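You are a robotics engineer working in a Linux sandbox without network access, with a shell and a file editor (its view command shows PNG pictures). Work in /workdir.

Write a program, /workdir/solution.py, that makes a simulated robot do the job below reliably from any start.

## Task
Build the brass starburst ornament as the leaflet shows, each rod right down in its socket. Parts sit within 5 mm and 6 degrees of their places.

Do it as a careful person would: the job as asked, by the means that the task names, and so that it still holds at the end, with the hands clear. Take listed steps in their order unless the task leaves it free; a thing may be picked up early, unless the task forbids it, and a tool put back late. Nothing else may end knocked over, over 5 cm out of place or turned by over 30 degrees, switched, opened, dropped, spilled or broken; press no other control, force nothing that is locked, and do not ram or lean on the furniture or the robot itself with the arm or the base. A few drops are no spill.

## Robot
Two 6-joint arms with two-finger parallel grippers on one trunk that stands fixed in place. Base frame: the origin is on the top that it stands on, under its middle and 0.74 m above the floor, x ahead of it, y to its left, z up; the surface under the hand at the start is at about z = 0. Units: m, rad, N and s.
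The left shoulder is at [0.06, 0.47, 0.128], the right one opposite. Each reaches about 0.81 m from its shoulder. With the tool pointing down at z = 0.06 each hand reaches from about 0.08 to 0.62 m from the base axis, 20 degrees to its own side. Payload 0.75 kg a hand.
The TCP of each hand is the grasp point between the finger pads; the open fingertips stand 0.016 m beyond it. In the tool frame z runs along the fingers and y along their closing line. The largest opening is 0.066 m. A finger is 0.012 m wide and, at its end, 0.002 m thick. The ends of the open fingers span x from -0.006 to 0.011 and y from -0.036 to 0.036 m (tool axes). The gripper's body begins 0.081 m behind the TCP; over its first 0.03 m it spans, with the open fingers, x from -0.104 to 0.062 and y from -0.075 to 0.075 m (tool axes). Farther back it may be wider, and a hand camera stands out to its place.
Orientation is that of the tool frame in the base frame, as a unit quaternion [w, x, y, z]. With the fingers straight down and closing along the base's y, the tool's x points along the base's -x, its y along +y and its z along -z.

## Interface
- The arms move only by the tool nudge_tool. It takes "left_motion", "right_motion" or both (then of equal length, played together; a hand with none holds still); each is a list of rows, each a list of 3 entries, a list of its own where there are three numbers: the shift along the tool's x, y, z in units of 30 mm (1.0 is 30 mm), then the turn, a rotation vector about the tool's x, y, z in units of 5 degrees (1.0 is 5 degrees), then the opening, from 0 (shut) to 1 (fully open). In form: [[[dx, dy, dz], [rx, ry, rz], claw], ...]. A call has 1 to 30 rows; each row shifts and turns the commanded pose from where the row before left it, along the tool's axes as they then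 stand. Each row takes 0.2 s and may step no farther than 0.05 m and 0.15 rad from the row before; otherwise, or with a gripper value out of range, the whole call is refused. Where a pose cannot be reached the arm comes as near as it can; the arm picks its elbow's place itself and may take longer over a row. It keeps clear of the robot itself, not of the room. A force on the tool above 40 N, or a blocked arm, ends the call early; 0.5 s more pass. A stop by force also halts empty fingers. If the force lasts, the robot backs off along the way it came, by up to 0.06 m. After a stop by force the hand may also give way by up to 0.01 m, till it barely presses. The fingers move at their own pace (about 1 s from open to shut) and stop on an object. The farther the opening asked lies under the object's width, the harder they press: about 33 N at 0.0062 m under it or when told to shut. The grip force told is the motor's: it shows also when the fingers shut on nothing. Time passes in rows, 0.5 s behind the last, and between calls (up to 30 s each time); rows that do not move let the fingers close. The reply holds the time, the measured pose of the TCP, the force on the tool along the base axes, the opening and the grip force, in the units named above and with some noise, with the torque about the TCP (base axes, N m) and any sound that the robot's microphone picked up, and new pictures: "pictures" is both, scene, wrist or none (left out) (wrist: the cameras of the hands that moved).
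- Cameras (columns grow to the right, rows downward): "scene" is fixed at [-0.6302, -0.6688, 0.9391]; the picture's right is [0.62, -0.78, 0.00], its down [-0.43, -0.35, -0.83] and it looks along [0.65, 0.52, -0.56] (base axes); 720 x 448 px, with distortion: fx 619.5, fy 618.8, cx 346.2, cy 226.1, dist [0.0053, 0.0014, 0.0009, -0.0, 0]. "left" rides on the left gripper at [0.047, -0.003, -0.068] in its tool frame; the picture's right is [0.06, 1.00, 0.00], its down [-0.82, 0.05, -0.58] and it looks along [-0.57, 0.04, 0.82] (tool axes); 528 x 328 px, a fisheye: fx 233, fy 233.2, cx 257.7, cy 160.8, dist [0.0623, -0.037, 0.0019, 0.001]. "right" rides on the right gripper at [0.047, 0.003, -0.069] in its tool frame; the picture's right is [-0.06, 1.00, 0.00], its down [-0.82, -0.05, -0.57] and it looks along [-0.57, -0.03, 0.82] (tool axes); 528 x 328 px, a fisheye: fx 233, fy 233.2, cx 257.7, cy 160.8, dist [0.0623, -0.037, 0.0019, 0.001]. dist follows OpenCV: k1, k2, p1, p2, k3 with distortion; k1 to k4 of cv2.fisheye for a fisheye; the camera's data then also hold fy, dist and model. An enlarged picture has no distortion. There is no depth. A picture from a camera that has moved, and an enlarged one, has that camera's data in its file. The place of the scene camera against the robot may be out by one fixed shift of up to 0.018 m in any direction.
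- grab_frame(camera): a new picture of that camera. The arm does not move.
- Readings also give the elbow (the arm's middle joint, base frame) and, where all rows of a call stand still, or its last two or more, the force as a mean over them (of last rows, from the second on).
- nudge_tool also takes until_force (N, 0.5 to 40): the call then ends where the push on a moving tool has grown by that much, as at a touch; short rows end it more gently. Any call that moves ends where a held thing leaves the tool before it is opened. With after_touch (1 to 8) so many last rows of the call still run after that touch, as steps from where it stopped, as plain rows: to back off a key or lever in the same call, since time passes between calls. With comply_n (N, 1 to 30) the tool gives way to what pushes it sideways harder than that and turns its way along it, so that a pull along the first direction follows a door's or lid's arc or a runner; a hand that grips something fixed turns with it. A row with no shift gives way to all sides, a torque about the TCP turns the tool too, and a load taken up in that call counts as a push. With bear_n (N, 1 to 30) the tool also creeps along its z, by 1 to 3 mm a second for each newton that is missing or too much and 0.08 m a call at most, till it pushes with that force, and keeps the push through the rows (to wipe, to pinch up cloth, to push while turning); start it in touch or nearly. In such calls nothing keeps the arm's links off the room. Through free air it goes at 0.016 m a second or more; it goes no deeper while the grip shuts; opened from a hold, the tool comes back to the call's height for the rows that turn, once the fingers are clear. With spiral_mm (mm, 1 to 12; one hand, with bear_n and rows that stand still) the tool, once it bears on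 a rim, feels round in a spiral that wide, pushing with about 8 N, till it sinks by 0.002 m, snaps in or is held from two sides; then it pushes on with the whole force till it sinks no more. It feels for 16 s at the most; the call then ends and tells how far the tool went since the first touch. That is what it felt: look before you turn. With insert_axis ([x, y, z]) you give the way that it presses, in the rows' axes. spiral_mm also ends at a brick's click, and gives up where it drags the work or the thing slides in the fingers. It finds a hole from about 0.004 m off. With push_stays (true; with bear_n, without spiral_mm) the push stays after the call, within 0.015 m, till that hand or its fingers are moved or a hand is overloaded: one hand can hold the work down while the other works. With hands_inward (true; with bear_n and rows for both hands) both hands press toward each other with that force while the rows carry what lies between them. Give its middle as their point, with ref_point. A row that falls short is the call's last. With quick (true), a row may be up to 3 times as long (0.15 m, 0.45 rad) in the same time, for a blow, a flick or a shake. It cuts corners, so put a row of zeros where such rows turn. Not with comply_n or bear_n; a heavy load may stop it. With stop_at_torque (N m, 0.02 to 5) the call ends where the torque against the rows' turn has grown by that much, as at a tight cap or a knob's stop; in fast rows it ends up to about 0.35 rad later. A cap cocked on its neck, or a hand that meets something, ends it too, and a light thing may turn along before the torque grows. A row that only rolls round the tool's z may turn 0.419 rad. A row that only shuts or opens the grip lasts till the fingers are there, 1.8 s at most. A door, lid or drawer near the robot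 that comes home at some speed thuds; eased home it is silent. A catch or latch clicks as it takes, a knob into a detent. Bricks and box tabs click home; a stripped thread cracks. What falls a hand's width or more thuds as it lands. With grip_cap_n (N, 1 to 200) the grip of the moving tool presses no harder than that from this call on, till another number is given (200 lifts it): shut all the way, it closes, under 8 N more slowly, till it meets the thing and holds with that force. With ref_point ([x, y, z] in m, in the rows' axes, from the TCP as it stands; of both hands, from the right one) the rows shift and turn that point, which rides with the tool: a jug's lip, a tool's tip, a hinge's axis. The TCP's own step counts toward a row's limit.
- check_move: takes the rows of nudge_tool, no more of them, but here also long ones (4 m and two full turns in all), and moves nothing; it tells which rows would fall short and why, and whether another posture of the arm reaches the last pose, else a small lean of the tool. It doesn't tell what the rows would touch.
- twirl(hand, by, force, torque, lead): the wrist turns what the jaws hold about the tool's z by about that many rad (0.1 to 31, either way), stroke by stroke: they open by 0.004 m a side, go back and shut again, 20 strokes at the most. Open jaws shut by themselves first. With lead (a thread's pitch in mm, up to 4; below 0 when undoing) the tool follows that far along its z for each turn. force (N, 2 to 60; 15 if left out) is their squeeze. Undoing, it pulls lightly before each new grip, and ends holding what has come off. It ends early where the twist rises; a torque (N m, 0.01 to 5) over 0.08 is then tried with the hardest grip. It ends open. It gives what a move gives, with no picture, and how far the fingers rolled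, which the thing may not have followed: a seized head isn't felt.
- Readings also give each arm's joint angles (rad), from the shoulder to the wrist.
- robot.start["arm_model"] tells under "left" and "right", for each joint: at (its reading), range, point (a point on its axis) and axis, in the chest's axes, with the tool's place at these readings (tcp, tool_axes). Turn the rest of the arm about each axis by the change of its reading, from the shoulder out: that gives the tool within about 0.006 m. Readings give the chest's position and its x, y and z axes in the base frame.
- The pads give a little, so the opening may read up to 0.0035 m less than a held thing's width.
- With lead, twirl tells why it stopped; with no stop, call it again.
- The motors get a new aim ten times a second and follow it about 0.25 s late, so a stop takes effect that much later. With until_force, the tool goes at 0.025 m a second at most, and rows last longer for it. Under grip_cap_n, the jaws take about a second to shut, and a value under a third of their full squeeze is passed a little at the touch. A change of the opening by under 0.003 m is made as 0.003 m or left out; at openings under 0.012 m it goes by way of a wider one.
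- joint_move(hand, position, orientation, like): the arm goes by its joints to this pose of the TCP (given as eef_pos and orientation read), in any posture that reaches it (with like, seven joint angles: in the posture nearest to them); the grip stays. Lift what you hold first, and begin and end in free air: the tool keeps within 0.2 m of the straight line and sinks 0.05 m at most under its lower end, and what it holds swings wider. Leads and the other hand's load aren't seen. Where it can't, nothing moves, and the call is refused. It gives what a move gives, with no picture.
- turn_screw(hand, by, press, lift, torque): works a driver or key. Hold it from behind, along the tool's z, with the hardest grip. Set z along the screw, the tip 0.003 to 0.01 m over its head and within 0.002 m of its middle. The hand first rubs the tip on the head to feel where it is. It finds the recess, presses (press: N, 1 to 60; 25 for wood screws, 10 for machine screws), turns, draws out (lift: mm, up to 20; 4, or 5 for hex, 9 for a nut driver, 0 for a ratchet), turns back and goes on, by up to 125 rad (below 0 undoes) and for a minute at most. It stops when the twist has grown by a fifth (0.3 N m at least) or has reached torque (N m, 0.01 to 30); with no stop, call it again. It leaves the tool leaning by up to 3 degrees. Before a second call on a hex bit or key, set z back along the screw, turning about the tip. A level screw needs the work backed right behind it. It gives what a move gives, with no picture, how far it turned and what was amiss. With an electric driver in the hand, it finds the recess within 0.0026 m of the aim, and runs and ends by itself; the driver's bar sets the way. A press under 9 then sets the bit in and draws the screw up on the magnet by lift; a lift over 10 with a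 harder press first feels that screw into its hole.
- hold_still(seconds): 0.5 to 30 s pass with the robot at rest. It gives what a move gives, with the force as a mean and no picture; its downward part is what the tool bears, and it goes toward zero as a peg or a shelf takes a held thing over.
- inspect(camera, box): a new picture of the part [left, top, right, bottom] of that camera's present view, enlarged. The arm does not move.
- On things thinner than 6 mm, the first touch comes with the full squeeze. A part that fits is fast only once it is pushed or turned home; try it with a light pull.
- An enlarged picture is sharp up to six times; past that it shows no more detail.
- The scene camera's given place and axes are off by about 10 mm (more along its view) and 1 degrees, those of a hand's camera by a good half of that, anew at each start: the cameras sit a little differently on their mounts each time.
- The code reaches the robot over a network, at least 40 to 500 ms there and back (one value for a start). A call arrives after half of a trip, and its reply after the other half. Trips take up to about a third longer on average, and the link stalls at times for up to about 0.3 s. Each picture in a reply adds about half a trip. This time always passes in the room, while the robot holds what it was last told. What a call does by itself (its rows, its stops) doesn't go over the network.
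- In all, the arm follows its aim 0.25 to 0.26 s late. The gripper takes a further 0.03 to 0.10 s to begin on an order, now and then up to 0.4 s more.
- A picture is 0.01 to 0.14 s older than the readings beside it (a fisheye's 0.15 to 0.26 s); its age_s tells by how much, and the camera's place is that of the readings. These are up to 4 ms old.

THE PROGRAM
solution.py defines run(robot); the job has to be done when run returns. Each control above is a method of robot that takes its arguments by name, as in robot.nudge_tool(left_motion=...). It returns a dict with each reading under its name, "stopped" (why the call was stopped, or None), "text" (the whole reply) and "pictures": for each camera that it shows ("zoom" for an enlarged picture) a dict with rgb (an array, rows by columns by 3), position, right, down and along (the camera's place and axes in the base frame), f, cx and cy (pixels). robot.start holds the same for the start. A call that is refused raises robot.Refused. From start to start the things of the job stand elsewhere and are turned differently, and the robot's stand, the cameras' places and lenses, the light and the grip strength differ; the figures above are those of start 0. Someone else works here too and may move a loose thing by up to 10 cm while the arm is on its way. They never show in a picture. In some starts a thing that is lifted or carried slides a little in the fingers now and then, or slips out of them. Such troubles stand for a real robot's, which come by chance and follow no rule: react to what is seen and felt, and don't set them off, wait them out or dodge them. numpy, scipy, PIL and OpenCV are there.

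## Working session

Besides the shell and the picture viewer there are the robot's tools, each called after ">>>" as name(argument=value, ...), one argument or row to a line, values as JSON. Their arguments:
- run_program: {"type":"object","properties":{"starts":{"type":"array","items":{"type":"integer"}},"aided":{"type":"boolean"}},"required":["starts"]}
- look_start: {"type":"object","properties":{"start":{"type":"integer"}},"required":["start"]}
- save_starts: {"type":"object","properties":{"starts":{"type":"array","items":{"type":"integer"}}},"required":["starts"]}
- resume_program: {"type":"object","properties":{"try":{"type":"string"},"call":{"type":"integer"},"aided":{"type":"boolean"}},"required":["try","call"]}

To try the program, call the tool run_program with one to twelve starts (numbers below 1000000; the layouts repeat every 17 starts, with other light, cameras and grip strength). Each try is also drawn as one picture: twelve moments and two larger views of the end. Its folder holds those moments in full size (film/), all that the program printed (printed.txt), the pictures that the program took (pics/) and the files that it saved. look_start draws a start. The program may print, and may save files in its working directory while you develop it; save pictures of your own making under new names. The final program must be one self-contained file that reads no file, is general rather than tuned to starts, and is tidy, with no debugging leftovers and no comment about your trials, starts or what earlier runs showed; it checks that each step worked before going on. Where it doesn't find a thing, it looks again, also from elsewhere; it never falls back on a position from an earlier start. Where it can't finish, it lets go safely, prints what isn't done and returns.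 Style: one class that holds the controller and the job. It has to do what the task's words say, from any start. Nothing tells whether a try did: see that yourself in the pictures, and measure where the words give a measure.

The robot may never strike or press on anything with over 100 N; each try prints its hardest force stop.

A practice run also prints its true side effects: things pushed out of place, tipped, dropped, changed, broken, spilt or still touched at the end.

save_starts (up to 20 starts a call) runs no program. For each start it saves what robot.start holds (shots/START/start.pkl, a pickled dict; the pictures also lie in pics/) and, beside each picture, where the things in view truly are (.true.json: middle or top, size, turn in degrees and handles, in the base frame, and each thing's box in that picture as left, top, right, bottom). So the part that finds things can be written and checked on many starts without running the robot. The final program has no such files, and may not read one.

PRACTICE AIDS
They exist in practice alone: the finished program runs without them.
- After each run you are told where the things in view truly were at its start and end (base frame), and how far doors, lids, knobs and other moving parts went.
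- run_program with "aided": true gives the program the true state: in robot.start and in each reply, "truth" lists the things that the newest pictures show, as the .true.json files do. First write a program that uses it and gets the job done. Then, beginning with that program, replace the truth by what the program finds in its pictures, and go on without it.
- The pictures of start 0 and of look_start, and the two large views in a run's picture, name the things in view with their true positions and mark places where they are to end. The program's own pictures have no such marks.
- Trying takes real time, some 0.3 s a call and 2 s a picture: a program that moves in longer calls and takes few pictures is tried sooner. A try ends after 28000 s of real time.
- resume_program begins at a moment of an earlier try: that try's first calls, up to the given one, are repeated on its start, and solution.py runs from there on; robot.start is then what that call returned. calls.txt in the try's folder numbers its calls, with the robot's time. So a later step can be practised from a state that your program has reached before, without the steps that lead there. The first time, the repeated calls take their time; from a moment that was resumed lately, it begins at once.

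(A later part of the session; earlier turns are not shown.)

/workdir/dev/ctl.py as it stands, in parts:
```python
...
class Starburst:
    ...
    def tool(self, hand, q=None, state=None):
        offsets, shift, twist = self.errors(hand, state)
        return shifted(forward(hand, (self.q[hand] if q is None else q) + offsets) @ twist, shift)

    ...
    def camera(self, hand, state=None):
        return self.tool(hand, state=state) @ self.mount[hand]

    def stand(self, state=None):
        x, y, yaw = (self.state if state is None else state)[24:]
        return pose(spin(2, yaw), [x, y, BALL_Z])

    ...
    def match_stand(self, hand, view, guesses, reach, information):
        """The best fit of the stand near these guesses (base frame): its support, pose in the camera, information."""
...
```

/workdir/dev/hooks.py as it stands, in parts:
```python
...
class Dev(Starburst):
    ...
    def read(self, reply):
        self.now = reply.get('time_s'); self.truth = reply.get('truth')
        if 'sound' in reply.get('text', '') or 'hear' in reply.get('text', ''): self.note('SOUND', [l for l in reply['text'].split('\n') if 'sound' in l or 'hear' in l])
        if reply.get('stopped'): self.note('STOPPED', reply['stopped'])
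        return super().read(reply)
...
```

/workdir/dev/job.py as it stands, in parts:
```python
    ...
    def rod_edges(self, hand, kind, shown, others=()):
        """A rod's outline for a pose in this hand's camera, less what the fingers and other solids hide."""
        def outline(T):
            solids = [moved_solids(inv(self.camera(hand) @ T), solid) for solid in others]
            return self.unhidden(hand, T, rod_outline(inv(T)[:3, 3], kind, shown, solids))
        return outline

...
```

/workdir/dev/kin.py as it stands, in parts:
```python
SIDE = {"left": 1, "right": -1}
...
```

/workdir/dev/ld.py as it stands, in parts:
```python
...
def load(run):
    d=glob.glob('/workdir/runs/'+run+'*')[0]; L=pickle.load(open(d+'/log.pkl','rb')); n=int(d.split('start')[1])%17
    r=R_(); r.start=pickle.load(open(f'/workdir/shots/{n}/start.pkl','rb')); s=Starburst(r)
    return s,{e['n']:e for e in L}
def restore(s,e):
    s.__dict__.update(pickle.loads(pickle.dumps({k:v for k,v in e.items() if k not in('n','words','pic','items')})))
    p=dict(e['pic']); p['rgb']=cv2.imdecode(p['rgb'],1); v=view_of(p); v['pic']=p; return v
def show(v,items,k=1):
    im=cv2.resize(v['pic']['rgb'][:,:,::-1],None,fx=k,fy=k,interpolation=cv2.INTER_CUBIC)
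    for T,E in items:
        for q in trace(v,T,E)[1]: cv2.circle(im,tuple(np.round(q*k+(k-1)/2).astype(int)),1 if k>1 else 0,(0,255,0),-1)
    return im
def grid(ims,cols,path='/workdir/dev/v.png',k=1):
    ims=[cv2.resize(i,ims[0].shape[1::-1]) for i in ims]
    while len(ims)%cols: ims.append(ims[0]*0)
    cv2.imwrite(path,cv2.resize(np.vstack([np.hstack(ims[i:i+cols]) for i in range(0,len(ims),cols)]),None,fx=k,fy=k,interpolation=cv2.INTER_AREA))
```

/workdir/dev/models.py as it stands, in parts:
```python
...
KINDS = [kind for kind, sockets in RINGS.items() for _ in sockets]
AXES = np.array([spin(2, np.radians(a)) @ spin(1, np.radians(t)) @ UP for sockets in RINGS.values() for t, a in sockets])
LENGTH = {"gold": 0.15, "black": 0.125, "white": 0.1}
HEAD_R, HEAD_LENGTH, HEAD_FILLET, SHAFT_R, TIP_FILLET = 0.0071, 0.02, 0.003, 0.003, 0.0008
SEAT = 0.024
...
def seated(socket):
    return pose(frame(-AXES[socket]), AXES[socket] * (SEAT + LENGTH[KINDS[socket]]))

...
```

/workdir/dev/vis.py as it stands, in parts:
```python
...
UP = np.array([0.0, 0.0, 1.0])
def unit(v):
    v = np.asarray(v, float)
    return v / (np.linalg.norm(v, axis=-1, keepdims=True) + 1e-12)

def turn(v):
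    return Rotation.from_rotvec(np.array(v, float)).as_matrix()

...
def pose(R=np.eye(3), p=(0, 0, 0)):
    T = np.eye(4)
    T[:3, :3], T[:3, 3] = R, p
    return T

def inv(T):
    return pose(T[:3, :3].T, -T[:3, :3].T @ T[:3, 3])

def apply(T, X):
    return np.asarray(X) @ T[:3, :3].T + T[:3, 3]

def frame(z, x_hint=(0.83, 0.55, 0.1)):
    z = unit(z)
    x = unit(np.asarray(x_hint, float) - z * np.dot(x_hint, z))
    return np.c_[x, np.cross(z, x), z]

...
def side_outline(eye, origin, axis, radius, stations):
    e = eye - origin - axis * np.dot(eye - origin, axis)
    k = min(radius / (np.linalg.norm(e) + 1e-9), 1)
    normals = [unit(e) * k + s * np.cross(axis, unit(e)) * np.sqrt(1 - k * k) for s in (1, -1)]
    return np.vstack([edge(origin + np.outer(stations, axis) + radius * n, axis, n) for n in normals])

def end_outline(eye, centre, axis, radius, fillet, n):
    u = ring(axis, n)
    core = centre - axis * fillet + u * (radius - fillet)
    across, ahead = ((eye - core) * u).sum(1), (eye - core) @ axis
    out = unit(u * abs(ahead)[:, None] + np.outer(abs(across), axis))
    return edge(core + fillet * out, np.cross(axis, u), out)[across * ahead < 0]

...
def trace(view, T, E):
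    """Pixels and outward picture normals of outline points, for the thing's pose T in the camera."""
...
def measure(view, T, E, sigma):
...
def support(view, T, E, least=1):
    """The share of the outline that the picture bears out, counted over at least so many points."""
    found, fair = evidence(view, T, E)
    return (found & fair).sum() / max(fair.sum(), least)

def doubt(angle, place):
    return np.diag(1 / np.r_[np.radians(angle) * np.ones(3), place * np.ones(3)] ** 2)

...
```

View /workdir/dev/v.png

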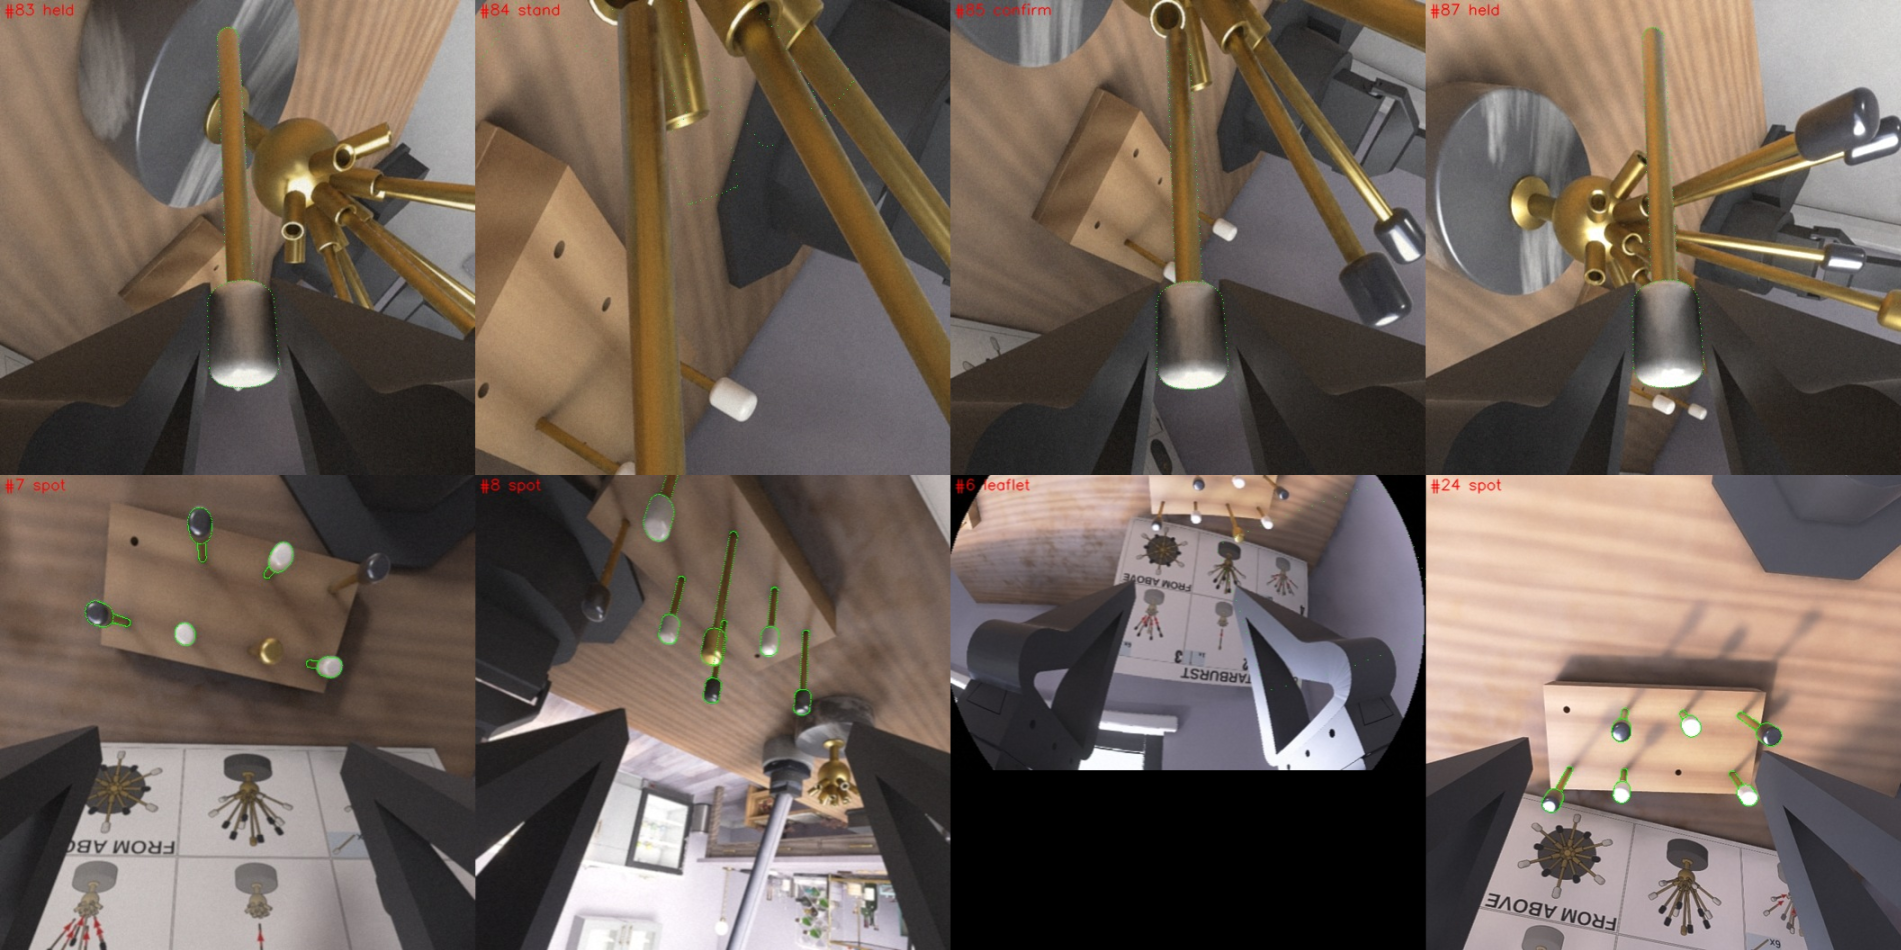

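```bash
cd /workdir; grep -v 'gate\|left 0\.\|INSERT' runs/011_start6/notes.txt | grep -B6 -A7 -e '-15.1\]' -e '-16.7\]' | cut -c1-170
cat > dev/t.py <<'E'
exec(open('/workdir/dev/ld.py').read())
from scipy.optimize import least_squares
G=globals(); res={}
for run in ('011_start4','011_start6','011_start9','011_start11'):
    s,L=load(run)
    for n,e in L.items():
        if e['words'][0]!='seated': continue
        v=restore(s,e); h=min(SIDE,key=lambda h:abs(s.tool(h)[1,3]-s.state[25])); C=s.camera(h); W=C@e['items'][0]
        i=min(s.filled,key=lambda i:np.linalg.norm((s.stand()@seated(i))[:3,3]-W[:3,3])); kind=KINDS[i]
        sc,T,H=s.match_stand(h,v,[s.stand()],0,doubt(1,.003))
        if sc<.6 or e['words'][1]<.65: continue
        rod=T@seated(i); R=e['items'][0]; Lr=LENGTH[kind]
        tip=apply(T,AXES[i]*SEAT); ray=unit(apply(R,UP*.01)); b=ray@tip; d=b-np.sqrt(b*b-tip@tip+(Lr-.01)**2); c=ray*d
        R0=pose(frame(tip-c),c-unit(tip-c)*.01)
        def outl(p,R):
            G.update(HEAD_R=p[0],HEAD_LENGTH=p[1],HEAD_FILLET=p[2],SHAFT_R=p[3]); return R
        p=np.array([.0071,.02,.003,.003]); w=np.zeros(2)
        def pts(x,eye0):
            R=pose(p=tip)@pose(turn([x[4],x[5],0])@R0[:3,:3])@pose(p=-UP*Lr); outl(x,R)
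            o=np.zeros(3); E=np.vstack([end_outline(eye0,o,-UP,x[0],x[2],64),end_outline(eye0,UP*x[1],UP,x[0],x[2],64),side_outline(eye0,o,UP,x[0],np.linspace(.003,.017,12)),side_outline(eye0,o,UP,x[3],np.arange(.045,Lr-.03,.002))]); return R,E
        x=np.r_[p,0,0]; eye0=inv(R0)[:3,3]
        for sg in(4,3,2,1.5,1.5):
            R,E=pts(x,eye0); Y,px,nn,sh,wt=measure(v,R,E,sg); J=[]
            for k in range(6):
                R2,E2=pts(x+1e-6*np.eye(6)[k],eye0)
                if len(E2)!=len(E): J=None;break
                J.append(((trace(v,R2,E2)[1]-px)*nn).sum(1)/1e-6)
            if J is None: continue
            J=np.array(J).T; wt=wt/(1+(sh/sg/.6)**2); x=x+np.linalg.solve(J.T@(J*wt[:,None])+np.eye(6)*1e4,1.2*J.T@(wt*sh))
        res.setdefault(kind,[]).append(np.r_[x[:4]*1000,support(v,*pts(x,eye0)),(np.linalg.norm(apply(e['items'][0],UP*.01))-d)*1000,(C@T-s.stand())[:3,3]@C[:3,2]*1000]); outl(p,0)
for k,r in res.items(): print(k,len(r),np.median(r,0),np.std(r,0))
E
python3 dev/t.py
```

```text
162  PICK left gold [0.33 0.38 0.16] 6.0 0.0396 0.0753
165 #15 pick 0.87 [-4.04 -2.91  0.71] [ 0.75 -0.76] gold [ 0.33 -0.  ]
168 #16 pick 0.91 [-0.38  0.26 -1.28] [ 0.79 -0.7 ] gold [ 0.33 -0.14]
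175 #17 held 0.78 [0.89 0.89 1.   1.   0.75] [ 2.72 -0.15  4.17] [5.39 0.09] tipmove [-1.32  0.37 -0.04] 0.0136
183 #19 held 0.63 [0.78 0.81 1.   0.26 0.5 ] [ 3.58 -0.25  2.98] [-0.19  0.74] tipmove [-12.76   1.48  -0.58] 0.0136
191 #21 confirm [0.47 0.46] [ 0.   -0.08 -0.04]
210  feed [-0.6, 0.1, 6.2] [-0.4, 0.4, 3.7] [-0.3, -0.5, -5.0] [0.6, 0.3, -10.9] [0.1, -0.1, -14.4] [0.3, -0.2, -14.7] [-1.0, -2.7, -14.8] [-0.8, -1.1, -15.1] 9.89
213 #23 held 0.82 [0.82 0.96 1.   1.   0.58] [ 2.84 -0.23  3.66] [3.86 0.86] tipmove [9.14 0.41 0.4 ] 0.0136
220 #25 confirm [0.82 0.52] [0.02 0.11 0.  ]
228  feed [-0.8, 0.4, 6.6] [-0.0, -0.2, 3.1] [-0.1, -0.1, -4.3] [-0.2, -0.5, -11.3] [0.0, -0.2, -17.6] [-0.1, -0.3, -20.9] 2.26
231 #26 seated 0.59 [-0.38  1.94 -3.14]
231  PICK left black [0.27 0.43 0.13] 6.0 0.0283 0.0622
241 #27 pick 0.81 [-8.12 -6.19  1.33] [ 0.73 -0.1 ] black [-0.21 -0.57]
243 #28 pick 0.68 [-0.47 -0.43 -0.74] [ 1.03 -0.07] black [-0.2  -0.56]
--
396 #60 held 0.73 [0.69 0.72 1.   0.85 0.33] [3.35 0.38 5.44] [26.47 -0.32] tipmove [ 4.97 -0.   -0.94] 0.0136
405 #61 stand right 0.7 [-0.7  -1.64 -0.5 ] [-0.16 -0.09 -0.32]
405 #62 held 0.52 [0.7  0.55 0.5  0.4  0.17] [3.93 0.39 4.64] [21.91 -0.96] tipmove [-7.76 -1.26  2.93] 0.0136
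405 #63 held 0.54 [0.72 0.55 0.44 0.5  0.17] [3.93 0.35 4.63] [21.67 -0.97] tipmove [-8.21 -1.33  3.1 ] 0.0136
409 #64 stand right 0.8 [-0.3  -0.14  0.03] [ 0.05 -0.36 -0.33]
409 #65 confirm [0.7  0.89] [0.04 0.93 0.03]
427  feed [-1.1, 0.1, 5.9] [0.3, -0.4, 3.2] [0.0, -0.5, -4.8] [-1.0, -2.6, -13.9] [-0.1, -2.9, -16.1] [2.5, -2.8, -16.4] [4.5, -2.9, -16.7] 10.02
431 #66 stand right 0.76 [-0.31 -0.92  0.29] [-0.26 -0.3  -0.4 ]
431 #67 held 0.74 [0.75 0.62 1.   1.   0.33] [3.74 0.36 4.59] [28.74  0.3 ] tipmove [12.6   1.64 -6.1 ] 0.0136
434 #68 stand right 0.88 [-0.83  0.52 -1.54] [ 0.12 -0.13 -0.2 ]
434 #69 confirm [0.69 0.55] [0.01 0.59 0.02]
446  feed [-0.1, -1.1, 8.8] [-0.5, -0.1, 3.8] [0.1, 0.1, -5.5] [0.2, 0.5, -11.6] [0.4, 0.2, -18.3] [2.7, 0.6, -19.6] [2.2, 0.4, -19.5] [3.6, 0.8, -19.7] 5.2
449 #70 seated 0.46 [ 8.27 -3.4   0.27]
449  PICK right black [ 0.32 -0.36  0.13] 6.0 0.0272 0.0838
gold 3 [ 7.37 21.59  3.86  2.93  0.82 -3.55  0.77] [0.13 3.75 2.37 0.05 0.08 0.32 0.34]
black 17 [ 7.21 20.49  2.27  3.04  0.75 -3.14 -0.04] [0.2  5.21 2.97 0.1  0.1  0.48 0.41]
white 11 [ 7.46 22.97  4.46  2.85  0.84 -4.33 -0.52] [0.08 1.65 1.01 0.13 0.07 1.14 0.71]
```

```bash
cd /workdir/dev; cat > t.py <<'E'
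exec(open('/workdir/dev/ld.py').read())
ims=[]
for run,n in (('011_start6',19),('011_start6',62),('011_start4',83)):
    s,L=load(run); e=L[n]; v=restore(s,e); h=[h for h in SIDE if s.held[h]][0]; kind=s.held[h][1]; T=e['items'][0]
    im=show(v,[(T,s.rod_edges(h,kind,LENGTH[kind])(T))],2); ims.append(im[:,300:780])
grid(ims,3)
E
python3 t.py
```

```text
(no output)
```

View /workdir/dev/v.png

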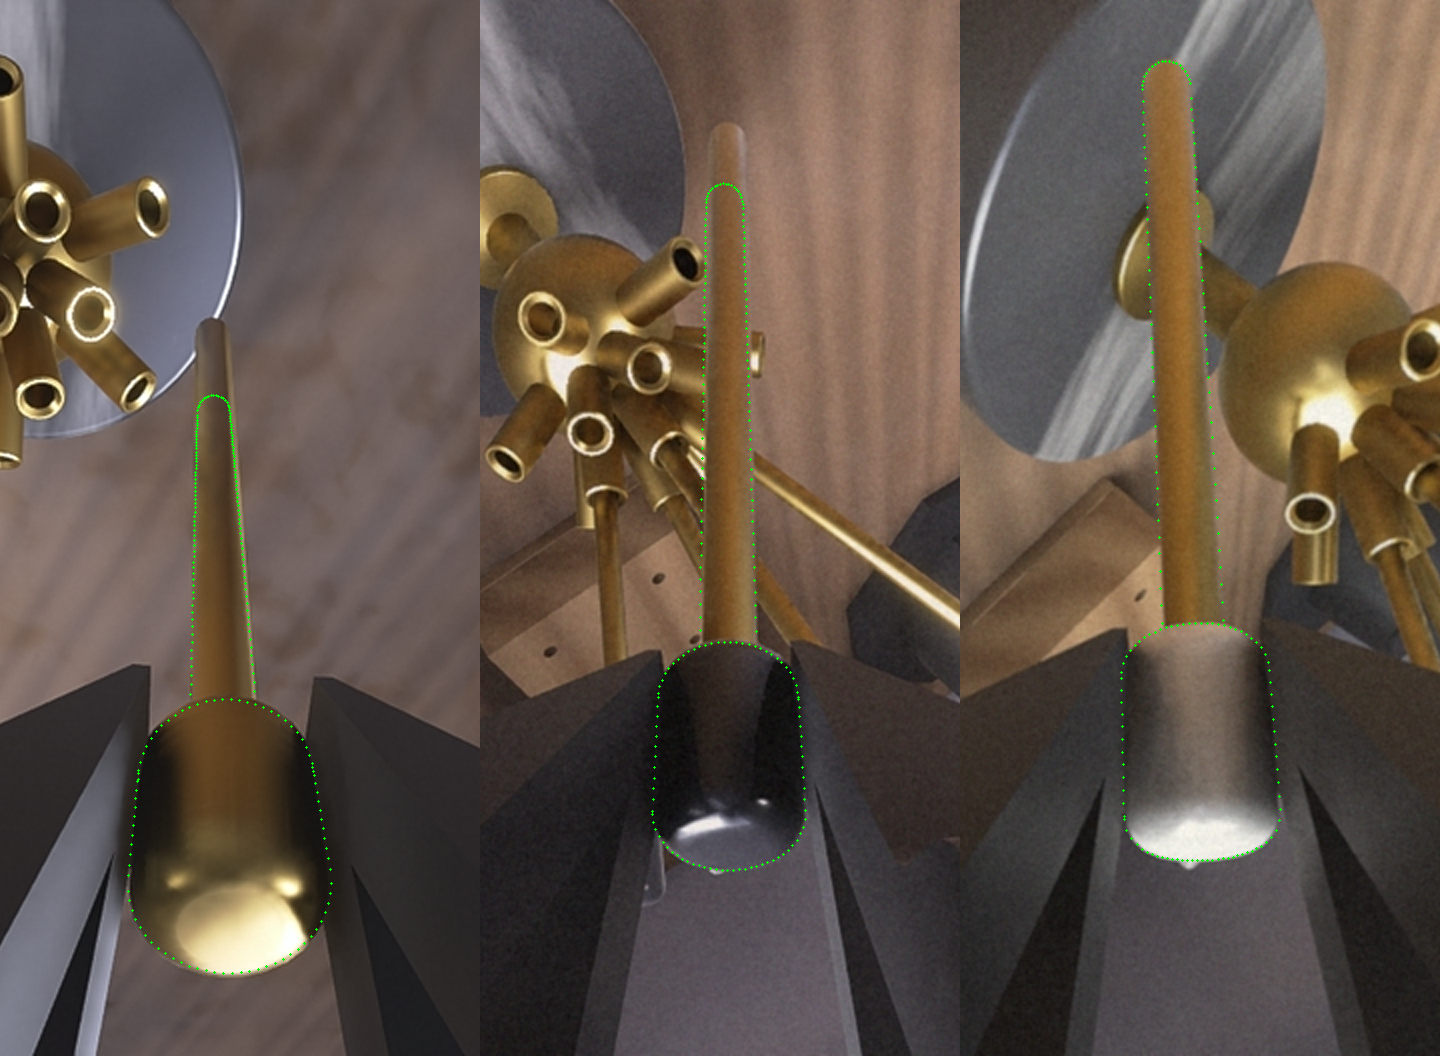

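```bash
cd /workdir/dev; cat > t.py <<'E'
exec(open('/workdir/dev/ld.py').read())
G=globals(); res={}
for run in ('011_start4','011_start6','011_start9','011_start11'):
    s,L=load(run)
    for n,e in L.items():
        if e['words'][0] not in('held','pick') or e['words'][1]<.72: continue
        v=restore(s,e); R0=e['items'][0]
        if e['words'][0]=='held': h=[h for h in SIDE if s.held[h]][0]; kind=s.held[h][1]; Lr=LENGTH[kind]
        else: kind=e['words'][4]; Lr=LENGTH[kind]-.032
        eye0=inv(R0)[:3,3]
        def pts(x):
            R=pose(turn(R0[:3,:2]@x[3:5])@R0[:3,:3],R0[:3,3]+x[5:8]); o=np.zeros(3)
            a=end_outline(eye0,UP*.02,UP,.0073,.003,64); b=end_outline(eye0,o,-UP,.0073,.003,64)
            for E,sg in((a,1),(b,-1)):
                u=unit(E[:,:3]*[1,1,0]); E[:,:3]+=(x[1]-.003)*(E[:,6:9]-u-sg*UP)+(sg>0)*UP*(x[0]-.02)
            a=a[abs(a[:,1]*eye0[0]-a[:,0]*eye0[1])>.0035*np.hypot(*eye0[:2])] if 0 else a
            return R,np.vstack([a,b,side_outline(eye0,o,UP,.0073,np.linspace(.004,.016,12)),side_outline(eye0,o,UP,x[2],np.arange(.045,Lr-.002,.002)),end_outline(eye0,UP*Lr,UP,.003,.0008,40)])
        x=np.r_[.02,.003,.003,0,0,R0[:3,3]*.028]
        for sg in(4,3,2,1.5,1.5):
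            R,E=pts(x); Y,px,nn,sh,wt=measure(v,R,E,sg)
            J=np.array([((trace(v,*pts(x+1e-6*k))[1]-px)*nn).sum(1)/1e-6 for k in np.eye(8)]).T
            wt=wt/(1+(sh/sg/.6)**2); x=x+np.linalg.solve(J.T@(J*wt[:,None])+np.eye(8)*1e4,1.2*J.T@(wt*sh))
        ang=np.degrees(np.arctan2(np.hypot(*eye0[:2]),.01-eye0[2]))
        res.setdefault((e['words'][0],kind,ang>42),[]).append(np.r_[x[:3]*1000,support(v,*pts(x)),x[5:8]@unit(R0[:3,3])*1000])
for k,r in sorted(res.items()): print(k,len(r),np.median(r,0),np.std(r,0))
E
python3 t.py
```

```text
('held', 'black', np.False_) 24 [23.    5.63  2.85  0.8  -1.22] [3.46 2.91 0.1  0.06 3.8 ]
('held', 'black', np.True_) 8 [21.95  4.24  2.76  0.84  1.97] [0.52 0.95 0.12 0.09 2.47]
('held', 'gold', np.False_) 5 [20.49  3.13  2.89  0.94  1.99] [0.44 0.31 0.05 0.02 0.24]
('held', 'gold', np.True_) 2 [22.04  4.2   2.77  0.92  1.56] [0.88 0.64 0.06 0.03 0.04]
('held', 'white', np.False_) 13 [21.76  3.04  2.94  0.88  3.65] [0.97 0.84 0.03 0.05 1.22]
('held', 'white', np.True_) 9 [21.92  3.67  2.86  0.91  3.94] [0.48 0.38 0.07 0.05 2.23]
('pick', 'black', np.False_) 37 [22.97  4.55  2.92  0.88  2.41] [3.29 1.91 0.03 0.06 1.13]
('pick', 'black', np.True_) 5 [21.82  3.21  2.92  0.91  5.28] [0.34 0.5  0.07 0.08 1.04]
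('pick', 'gold', np.False_) 8 [18.92  2.    2.92  0.85  3.77] [2.1  1.3  0.02 0.03 0.78]
('pick', 'white', np.False_) 16 [22.4   4.23  2.91  0.91  2.9 ] [2.09 1.32 0.04 0.05 2.1 ]
('pick', 'white', np.True_) 3 [21.96  3.75  2.82  0.94  4.72] [0.05 0.06 0.05 0.02 0.81]
```

```bash
cd /workdir/dev; wc -l *.py; cat vis.py kin.py
```

```text
    70 ba.py
    51 base.py
    30 base2.py
   384 ctl.py
    18 err.py
    19 err2.py
    16 err3.py
    33 exp1.py
     1 exp2.py
    61 fing.py
    12 fric.py
    12 fric2.py
   111 geo.py
    41 hooks.py
   349 job.py
    42 kin.py
    16 lay.py
    20 ld.py
    15 lib.py
   129 models.py
    21 mont.py
    69 plan.py
    18 plantest.py
    11 plot.py
    23 reach.py
    13 rodgeo.py
    28 room.py
    12 sheet.py
    16 sm.py
    25 t.py
   173 vis.py
  1839 total
import cv2
import numpy as np
from scipy.optimize import linear_sum_assignment
from scipy.spatial.transform import Rotation

UP = np.array([0.0, 0.0, 1.0])

def unit(v):
    v = np.asarray(v, float)
    return v / (np.linalg.norm(v, axis=-1, keepdims=True) + 1e-12)

def turn(v):
    return Rotation.from_rotvec(np.array(v, float)).as_matrix()

def turn_of(R):
    return Rotation.from_matrix(np.array(R[:3, :3])).as_rotvec()

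def pose(R=np.eye(3), p=(0, 0, 0)):
    T = np.eye(4)
    T[:3, :3], T[:3, 3] = R, p
    return T

def inv(T):
    return pose(T[:3, :3].T, -T[:3, :3].T @ T[:3, 3])

def apply(T, X):
    return np.asarray(X) @ T[:3, :3].T + T[:3, 3]

def frame(z, x_hint=(0.83, 0.55, 0.1)):
    z = unit(z)
    x = unit(np.asarray(x_hint, float) - z * np.dot(x_hint, z))
    return np.c_[x, np.cross(z, x), z]

def ring(axis, n):
    w = (np.arange(n) + 0.5) * 2 * np.pi / n
    return np.c_[np.cos(w), np.sin(w)] @ frame(axis)[:, :2].T

def view_of(picture, blur=0.8):
    rgb = cv2.GaussianBlur(np.asarray(picture["rgb"], np.float32), (0, 0), blur)
    glare = np.float32(rgb.min(2) > 238)
    rgb = rgb * (110 / max(float(np.mean(rgb)), 30)) + 15
    root = 2 * np.sqrt(rgb)
    view = {k: picture.get(k) for k in ("f", "cx", "cy", "dist", "model")}
    view.update(fy=picture.get("fy", picture["f"]), size=np.array(rgb.shape[1::-1]), log=np.log(rgb), glare=glare,
                gx=cv2.Sobel(root, -1, 1, 0) / 8, gy=cv2.Sobel(root, -1, 0, 1) / 8)
    return view

def project(view, Y):
    Y = np.asarray(Y)
    if view.get("model") == "fisheye":
        r = np.hypot(Y[..., 0], Y[..., 1]) + 1e-12
        t = np.arctan2(r, Y[..., 2])
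        scale = t * np.polyval(np.r_[view["dist"][::-1], 1], np.minimum(t, 1.3) ** 2) / r
    else:
        scale = 1 / np.maximum(Y[..., 2], 1e-3)
    return Y[..., :2] * scale[..., None] * [view["f"], view["fy"]] + [view["cx"], view["cy"]]

def in_view(view, px, margin=3):
    return ((px > margin) & (px < view["size"] - 1 - margin)).all(-1)

def sample(image, px):
    if not np.size(px):
        return np.zeros(np.shape(px)[:-1] + image.shape[2:])
    return cv2.remap(image, np.asarray(px, np.float32), None, cv2.INTER_LINEAR, borderMode=cv2.BORDER_REPLICATE)

def edge(X, along, out, sign=0.0):
    """Outline points as rows: place, tangent, outward normal, and +1 where the outside is brighter."""
    return np.c_[X, np.broadcast_to(along, X.shape), np.broadcast_to(out, X.shape), np.full(len(X), sign)]

def side_outline(eye, origin, axis, radius, stations):
    e = eye - origin - axis * np.dot(eye - origin, axis)
    k = min(radius / (np.linalg.norm(e) + 1e-9), 1)
    normals = [unit(e) * k + s * np.cross(axis, unit(e)) * np.sqrt(1 - k * k) for s in (1, -1)]
    return np.vstack([edge(origin + np.outer(stations, axis) + radius * n, axis, n) for n in normals])

def end_outline(eye, centre, axis, radius, fillet, n):
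    u = ring(axis, n)
    core = centre - axis * fillet + u * (radius - fillet)
    across, ahead = ((eye - core) * u).sum(1), (eye - core) @ axis
    out = unit(u * abs(ahead)[:, None] + np.outer(abs(across), axis))
    return edge(core + fillet * out, np.cross(axis, u), out)[across * ahead < 0]

def ray_hits(X, eye, cylinders):
    """For each point and cylinder (origin, axis, length, radius): does it stand between point and eye?"""
    A, U, length, radius = cylinders[:, :3], cylinders[:, 3:6], cylinders[:, 6], cylinders[:, 7]
    V = eye - X
    pa, va = X @ U.T - (A * U).sum(1), V @ U.T
    va = np.where(abs(va) < 1e-12, 1e-12, va)
    a = (V * V).sum(1)[:, None] - va ** 2 + 1e-15
    b = (X * V).sum(1)[:, None] - V @ A.T - pa * va
    c = (X * X).sum(1)[:, None] - 2 * X @ A.T + (A * A).sum(1) - pa ** 2 - radius ** 2
    root = np.sqrt(np.maximum(b * b - a * c, 0))
    s0, s1 = -pa / va, (length - pa) / va
    enter = np.maximum(np.maximum((-b - root) / a, np.minimum(s0, s1)), 0)
    leave = np.minimum(np.minimum((-b + root) / a, np.maximum(s0, s1)), 1)
    return enter < leave

def trace(view, T, E):
    """Pixels and outward picture normals of outline points, for the thing's pose T in the camera."""
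    Y = apply(T, E[:, :3])
    px = project(view, Y)
    t = unit(project(view, Y + 1e-4 * E[:, 3:6] @ T[:3, :3].T) - px)
    n = np.c_[t[:, 1], -t[:, 0]]
    out = project(view, Y + 1e-4 * E[:, 6:9] @ T[:3, :3].T) - px
    return Y, px, n * np.where((out * n).sum(1) < 0, -1, 1)[:, None]

def contrast(view, px, n, sign, offsets):
    q = px[:, None] + offsets[None, :, None] * n[:, None]
    g = sample(view["gx"], q) * n[:, None, :1] + sample(view["gy"], q) * n[:, None, 1:]
    light = g.mean(2)
    hue = np.linalg.norm(g - light[..., None], axis=2)
    return np.where(sign[:, None] > 0, np.maximum(light, 0) * 1.5, np.hypot(light, 2 * hue))

def measure(view, T, E, sigma):
    Y, px, n = trace(view, T, E)
    s = np.linspace(-2.5 * sigma, 2.5 * sigma, int(max(21, 7 * sigma)))
    e = contrast(view, px, n, E[:, 9], s)
    w = (e / (1 + e / 1.5)) ** 3 * np.exp(-0.5 * (s / sigma) ** 2) + 1e-9
    w /= w.sum(1, keepdims=True)
    shift = w @ s
    spread = w @ s ** 2 - shift ** 2
    weight = np.minimum((w * e).sum(1) / 0.35, 1) ** 2 / (1 + 2 * spread / sigma ** 2) * in_view(view, px)
    return Y, px, n, shift, weight

def fit(view, outline, T, prior, information, sigmas):
    """Pulls the pose T (thing in camera) onto the picture's edges; gives it with its information matrix."""
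    H = information
    for sigma in sigmas:
        E = outline(T)
        if len(E) < 10:
            break
        Y, px, n, shift, weight = measure(view, T, E, sigma)
        g = np.stack([((project(view, Y + 1e-5 * a) - px) * n).sum(1) / 1e-5 for a in np.eye(3)], 1)
        J = np.c_[np.cross(Y - T[:3, 3], g), g]
        off = np.r_[turn_of(T[:3, :3] @ prior[:3, :3].T), T[:3, 3] - prior[:3, 3]]
        step = np.zeros(6)
        for _ in range(3):
            w = weight / (1 + ((shift - J @ step) / (0.6 * sigma)) ** 2) / sigma ** 2
            H = J.T @ (J * w[:, None]) + information
            step = np.linalg.solve(H, 1.25 * J.T @ (w * shift) - information @ off)
        T = pose(turn(step[:3]) @ T[:3, :3], T[:3, 3] + step[3:])
    return T, H

def evidence(view, T, E):
    """For each outline point: has the picture an edge right there, and could it show one?"""
    _, px, n = trace(view, T, E)
    s = np.arange(-5, 5.1, 0.5)
    e = contrast(view, px, n, E[:, 9], s)
    near, far = e[:, abs(s) <= 1].max(1), e[:, abs(s) >= 2.5].mean(1)
    peak = abs(s[abs(s) <= 2.5][e[:, abs(s) <= 2.5].argmax(1)]) <= 1
    found = peak & (near > 0.1) & (near > 1.3 * far)
    blinded = sample(view["glare"], np.stack([px - 2 * n, px + 2 * n], 1)).min(1) > 0.5
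    return found, in_view(view, px) & (found | ~blinded)

def support(view, T, E, least=1):
    """The share of the outline that the picture bears out, counted over at least so many points."""
    found, fair = evidence(view, T, E)
    return (found & fair).sum() / max(fair.sum(), least)

def doubt(angle, place):
    return np.diag(1 / np.r_[np.radians(angle) * np.ones(3), place * np.ones(3)] ** 2)

def sweep(view, camera, E, xs, ys):
    """For each shift (x, y) of an outline over the table, how well the picture's edges match it."""
    shifts = np.stack([*np.meshgrid(xs, ys, indexing="ij"), np.zeros((len(xs), len(ys)))], -1) @ camera[:3, :3]
    total = np.zeros(shifts.shape[:2], np.float32)
    for point, tangent in zip(apply(inv(camera), E[:, :3]), E[:, 3:6] @ camera[:3, :3]):
        px = project(view, point + shifts)
        t = np.float32(unit(project(view, point + shifts + 1e-4 * tangent) - px))
        gx, gy = sample(view["gx"], px), sample(view["gy"], px)
        across, along = [np.linalg.norm(g, axis=2) for g in (gx * t[..., 1:] - gy * t[..., :1], gx * t[..., :1] + gy * t[..., 1:])]
        total += (across - along) / (across + along + 0.6) * in_view(view, px)
    return total / len(E)

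SIDE = {"left": 1, "right": -1}
UPPER_ARM, ELBOW_SET, FOREARM, HAND = 0.3059, 0.1962, 0.3, 0.1998

def spin(axis, angle):
    angle = np.asarray(angle, float)
    i, j = (axis + 1) % 3, (axis + 2) % 3
    R = np.zeros(angle.shape + (3, 3))
    R[..., axis, axis] = 1
    R[..., i, i] = R[..., j, j] = np.cos(angle)
    R[..., j, i], R[..., i, j] = np.sin(angle), -np.sin(angle)
    return R

def shoulder(hand):
    return np.array([0.06, 0.47 * SIDE[hand], 0.128])

def chain(hand, q):
    """Elbow, wrist and tool pose for joint angles q (or for an array of them)."""
    q, s = np.asarray(q, float), -SIDE[hand]
    waist = spin(2, s * q[..., 0])
    elbow = shoulder(hand) + UPPER_ARM * (waist @ spin(1, q[..., 1] + ELBOW_SET))[..., 2]
    fore = waist @ spin(1, q[..., 1] + q[..., 2])
    wrist = elbow + FOREARM * fore[..., 2]
    T = np.zeros(q.shape[:-1] + (4, 4))
    T[..., :3, :3] = fore @ spin(2, s * q[..., 3]) @ spin(1, q[..., 4]) @ spin(2, s * q[..., 5])
    T[..., :3, 3], T[..., 3, 3] = wrist + HAND * T[..., :3, 2], 1
    return elbow, wrist, T

def forward(hand, q):
    return chain(hand, q)[2]

def backward(hand, T):
    """Joint angles (elbow up, wrist not flipped) for tool poses, and the wrist's distance from the shoulder."""
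    s = -SIDE[hand]
    w = T[..., :3, 3] - HAND * T[..., :3, 2] - shoulder(hand)
    span = np.linalg.norm(w, axis=-1)
    bend = np.arccos(np.clip((span ** 2 - UPPER_ARM ** 2 - FOREARM ** 2) / (2 * UPPER_ARM * FOREARM), -1, 1))
    heading = np.arctan2(w[..., 1], w[..., 0])
    upper = np.arccos(w[..., 2] / span) - np.arctan2(FOREARM * np.sin(bend), UPPER_ARM + FOREARM * np.cos(bend))
    R = np.swapaxes(spin(2, heading) @ spin(1, upper + bend), -1, -2) @ T[..., :3, :3]
    return np.stack([s * heading, upper - ELBOW_SET, bend + ELBOW_SET, s * np.arctan2(R[..., 1, 2], R[..., 0, 2]),
                     np.arccos(np.clip(R[..., 2, 2], -1, 1)), s * np.arctan2(R[..., 2, 1], -R[..., 2, 0])], -1), span
```

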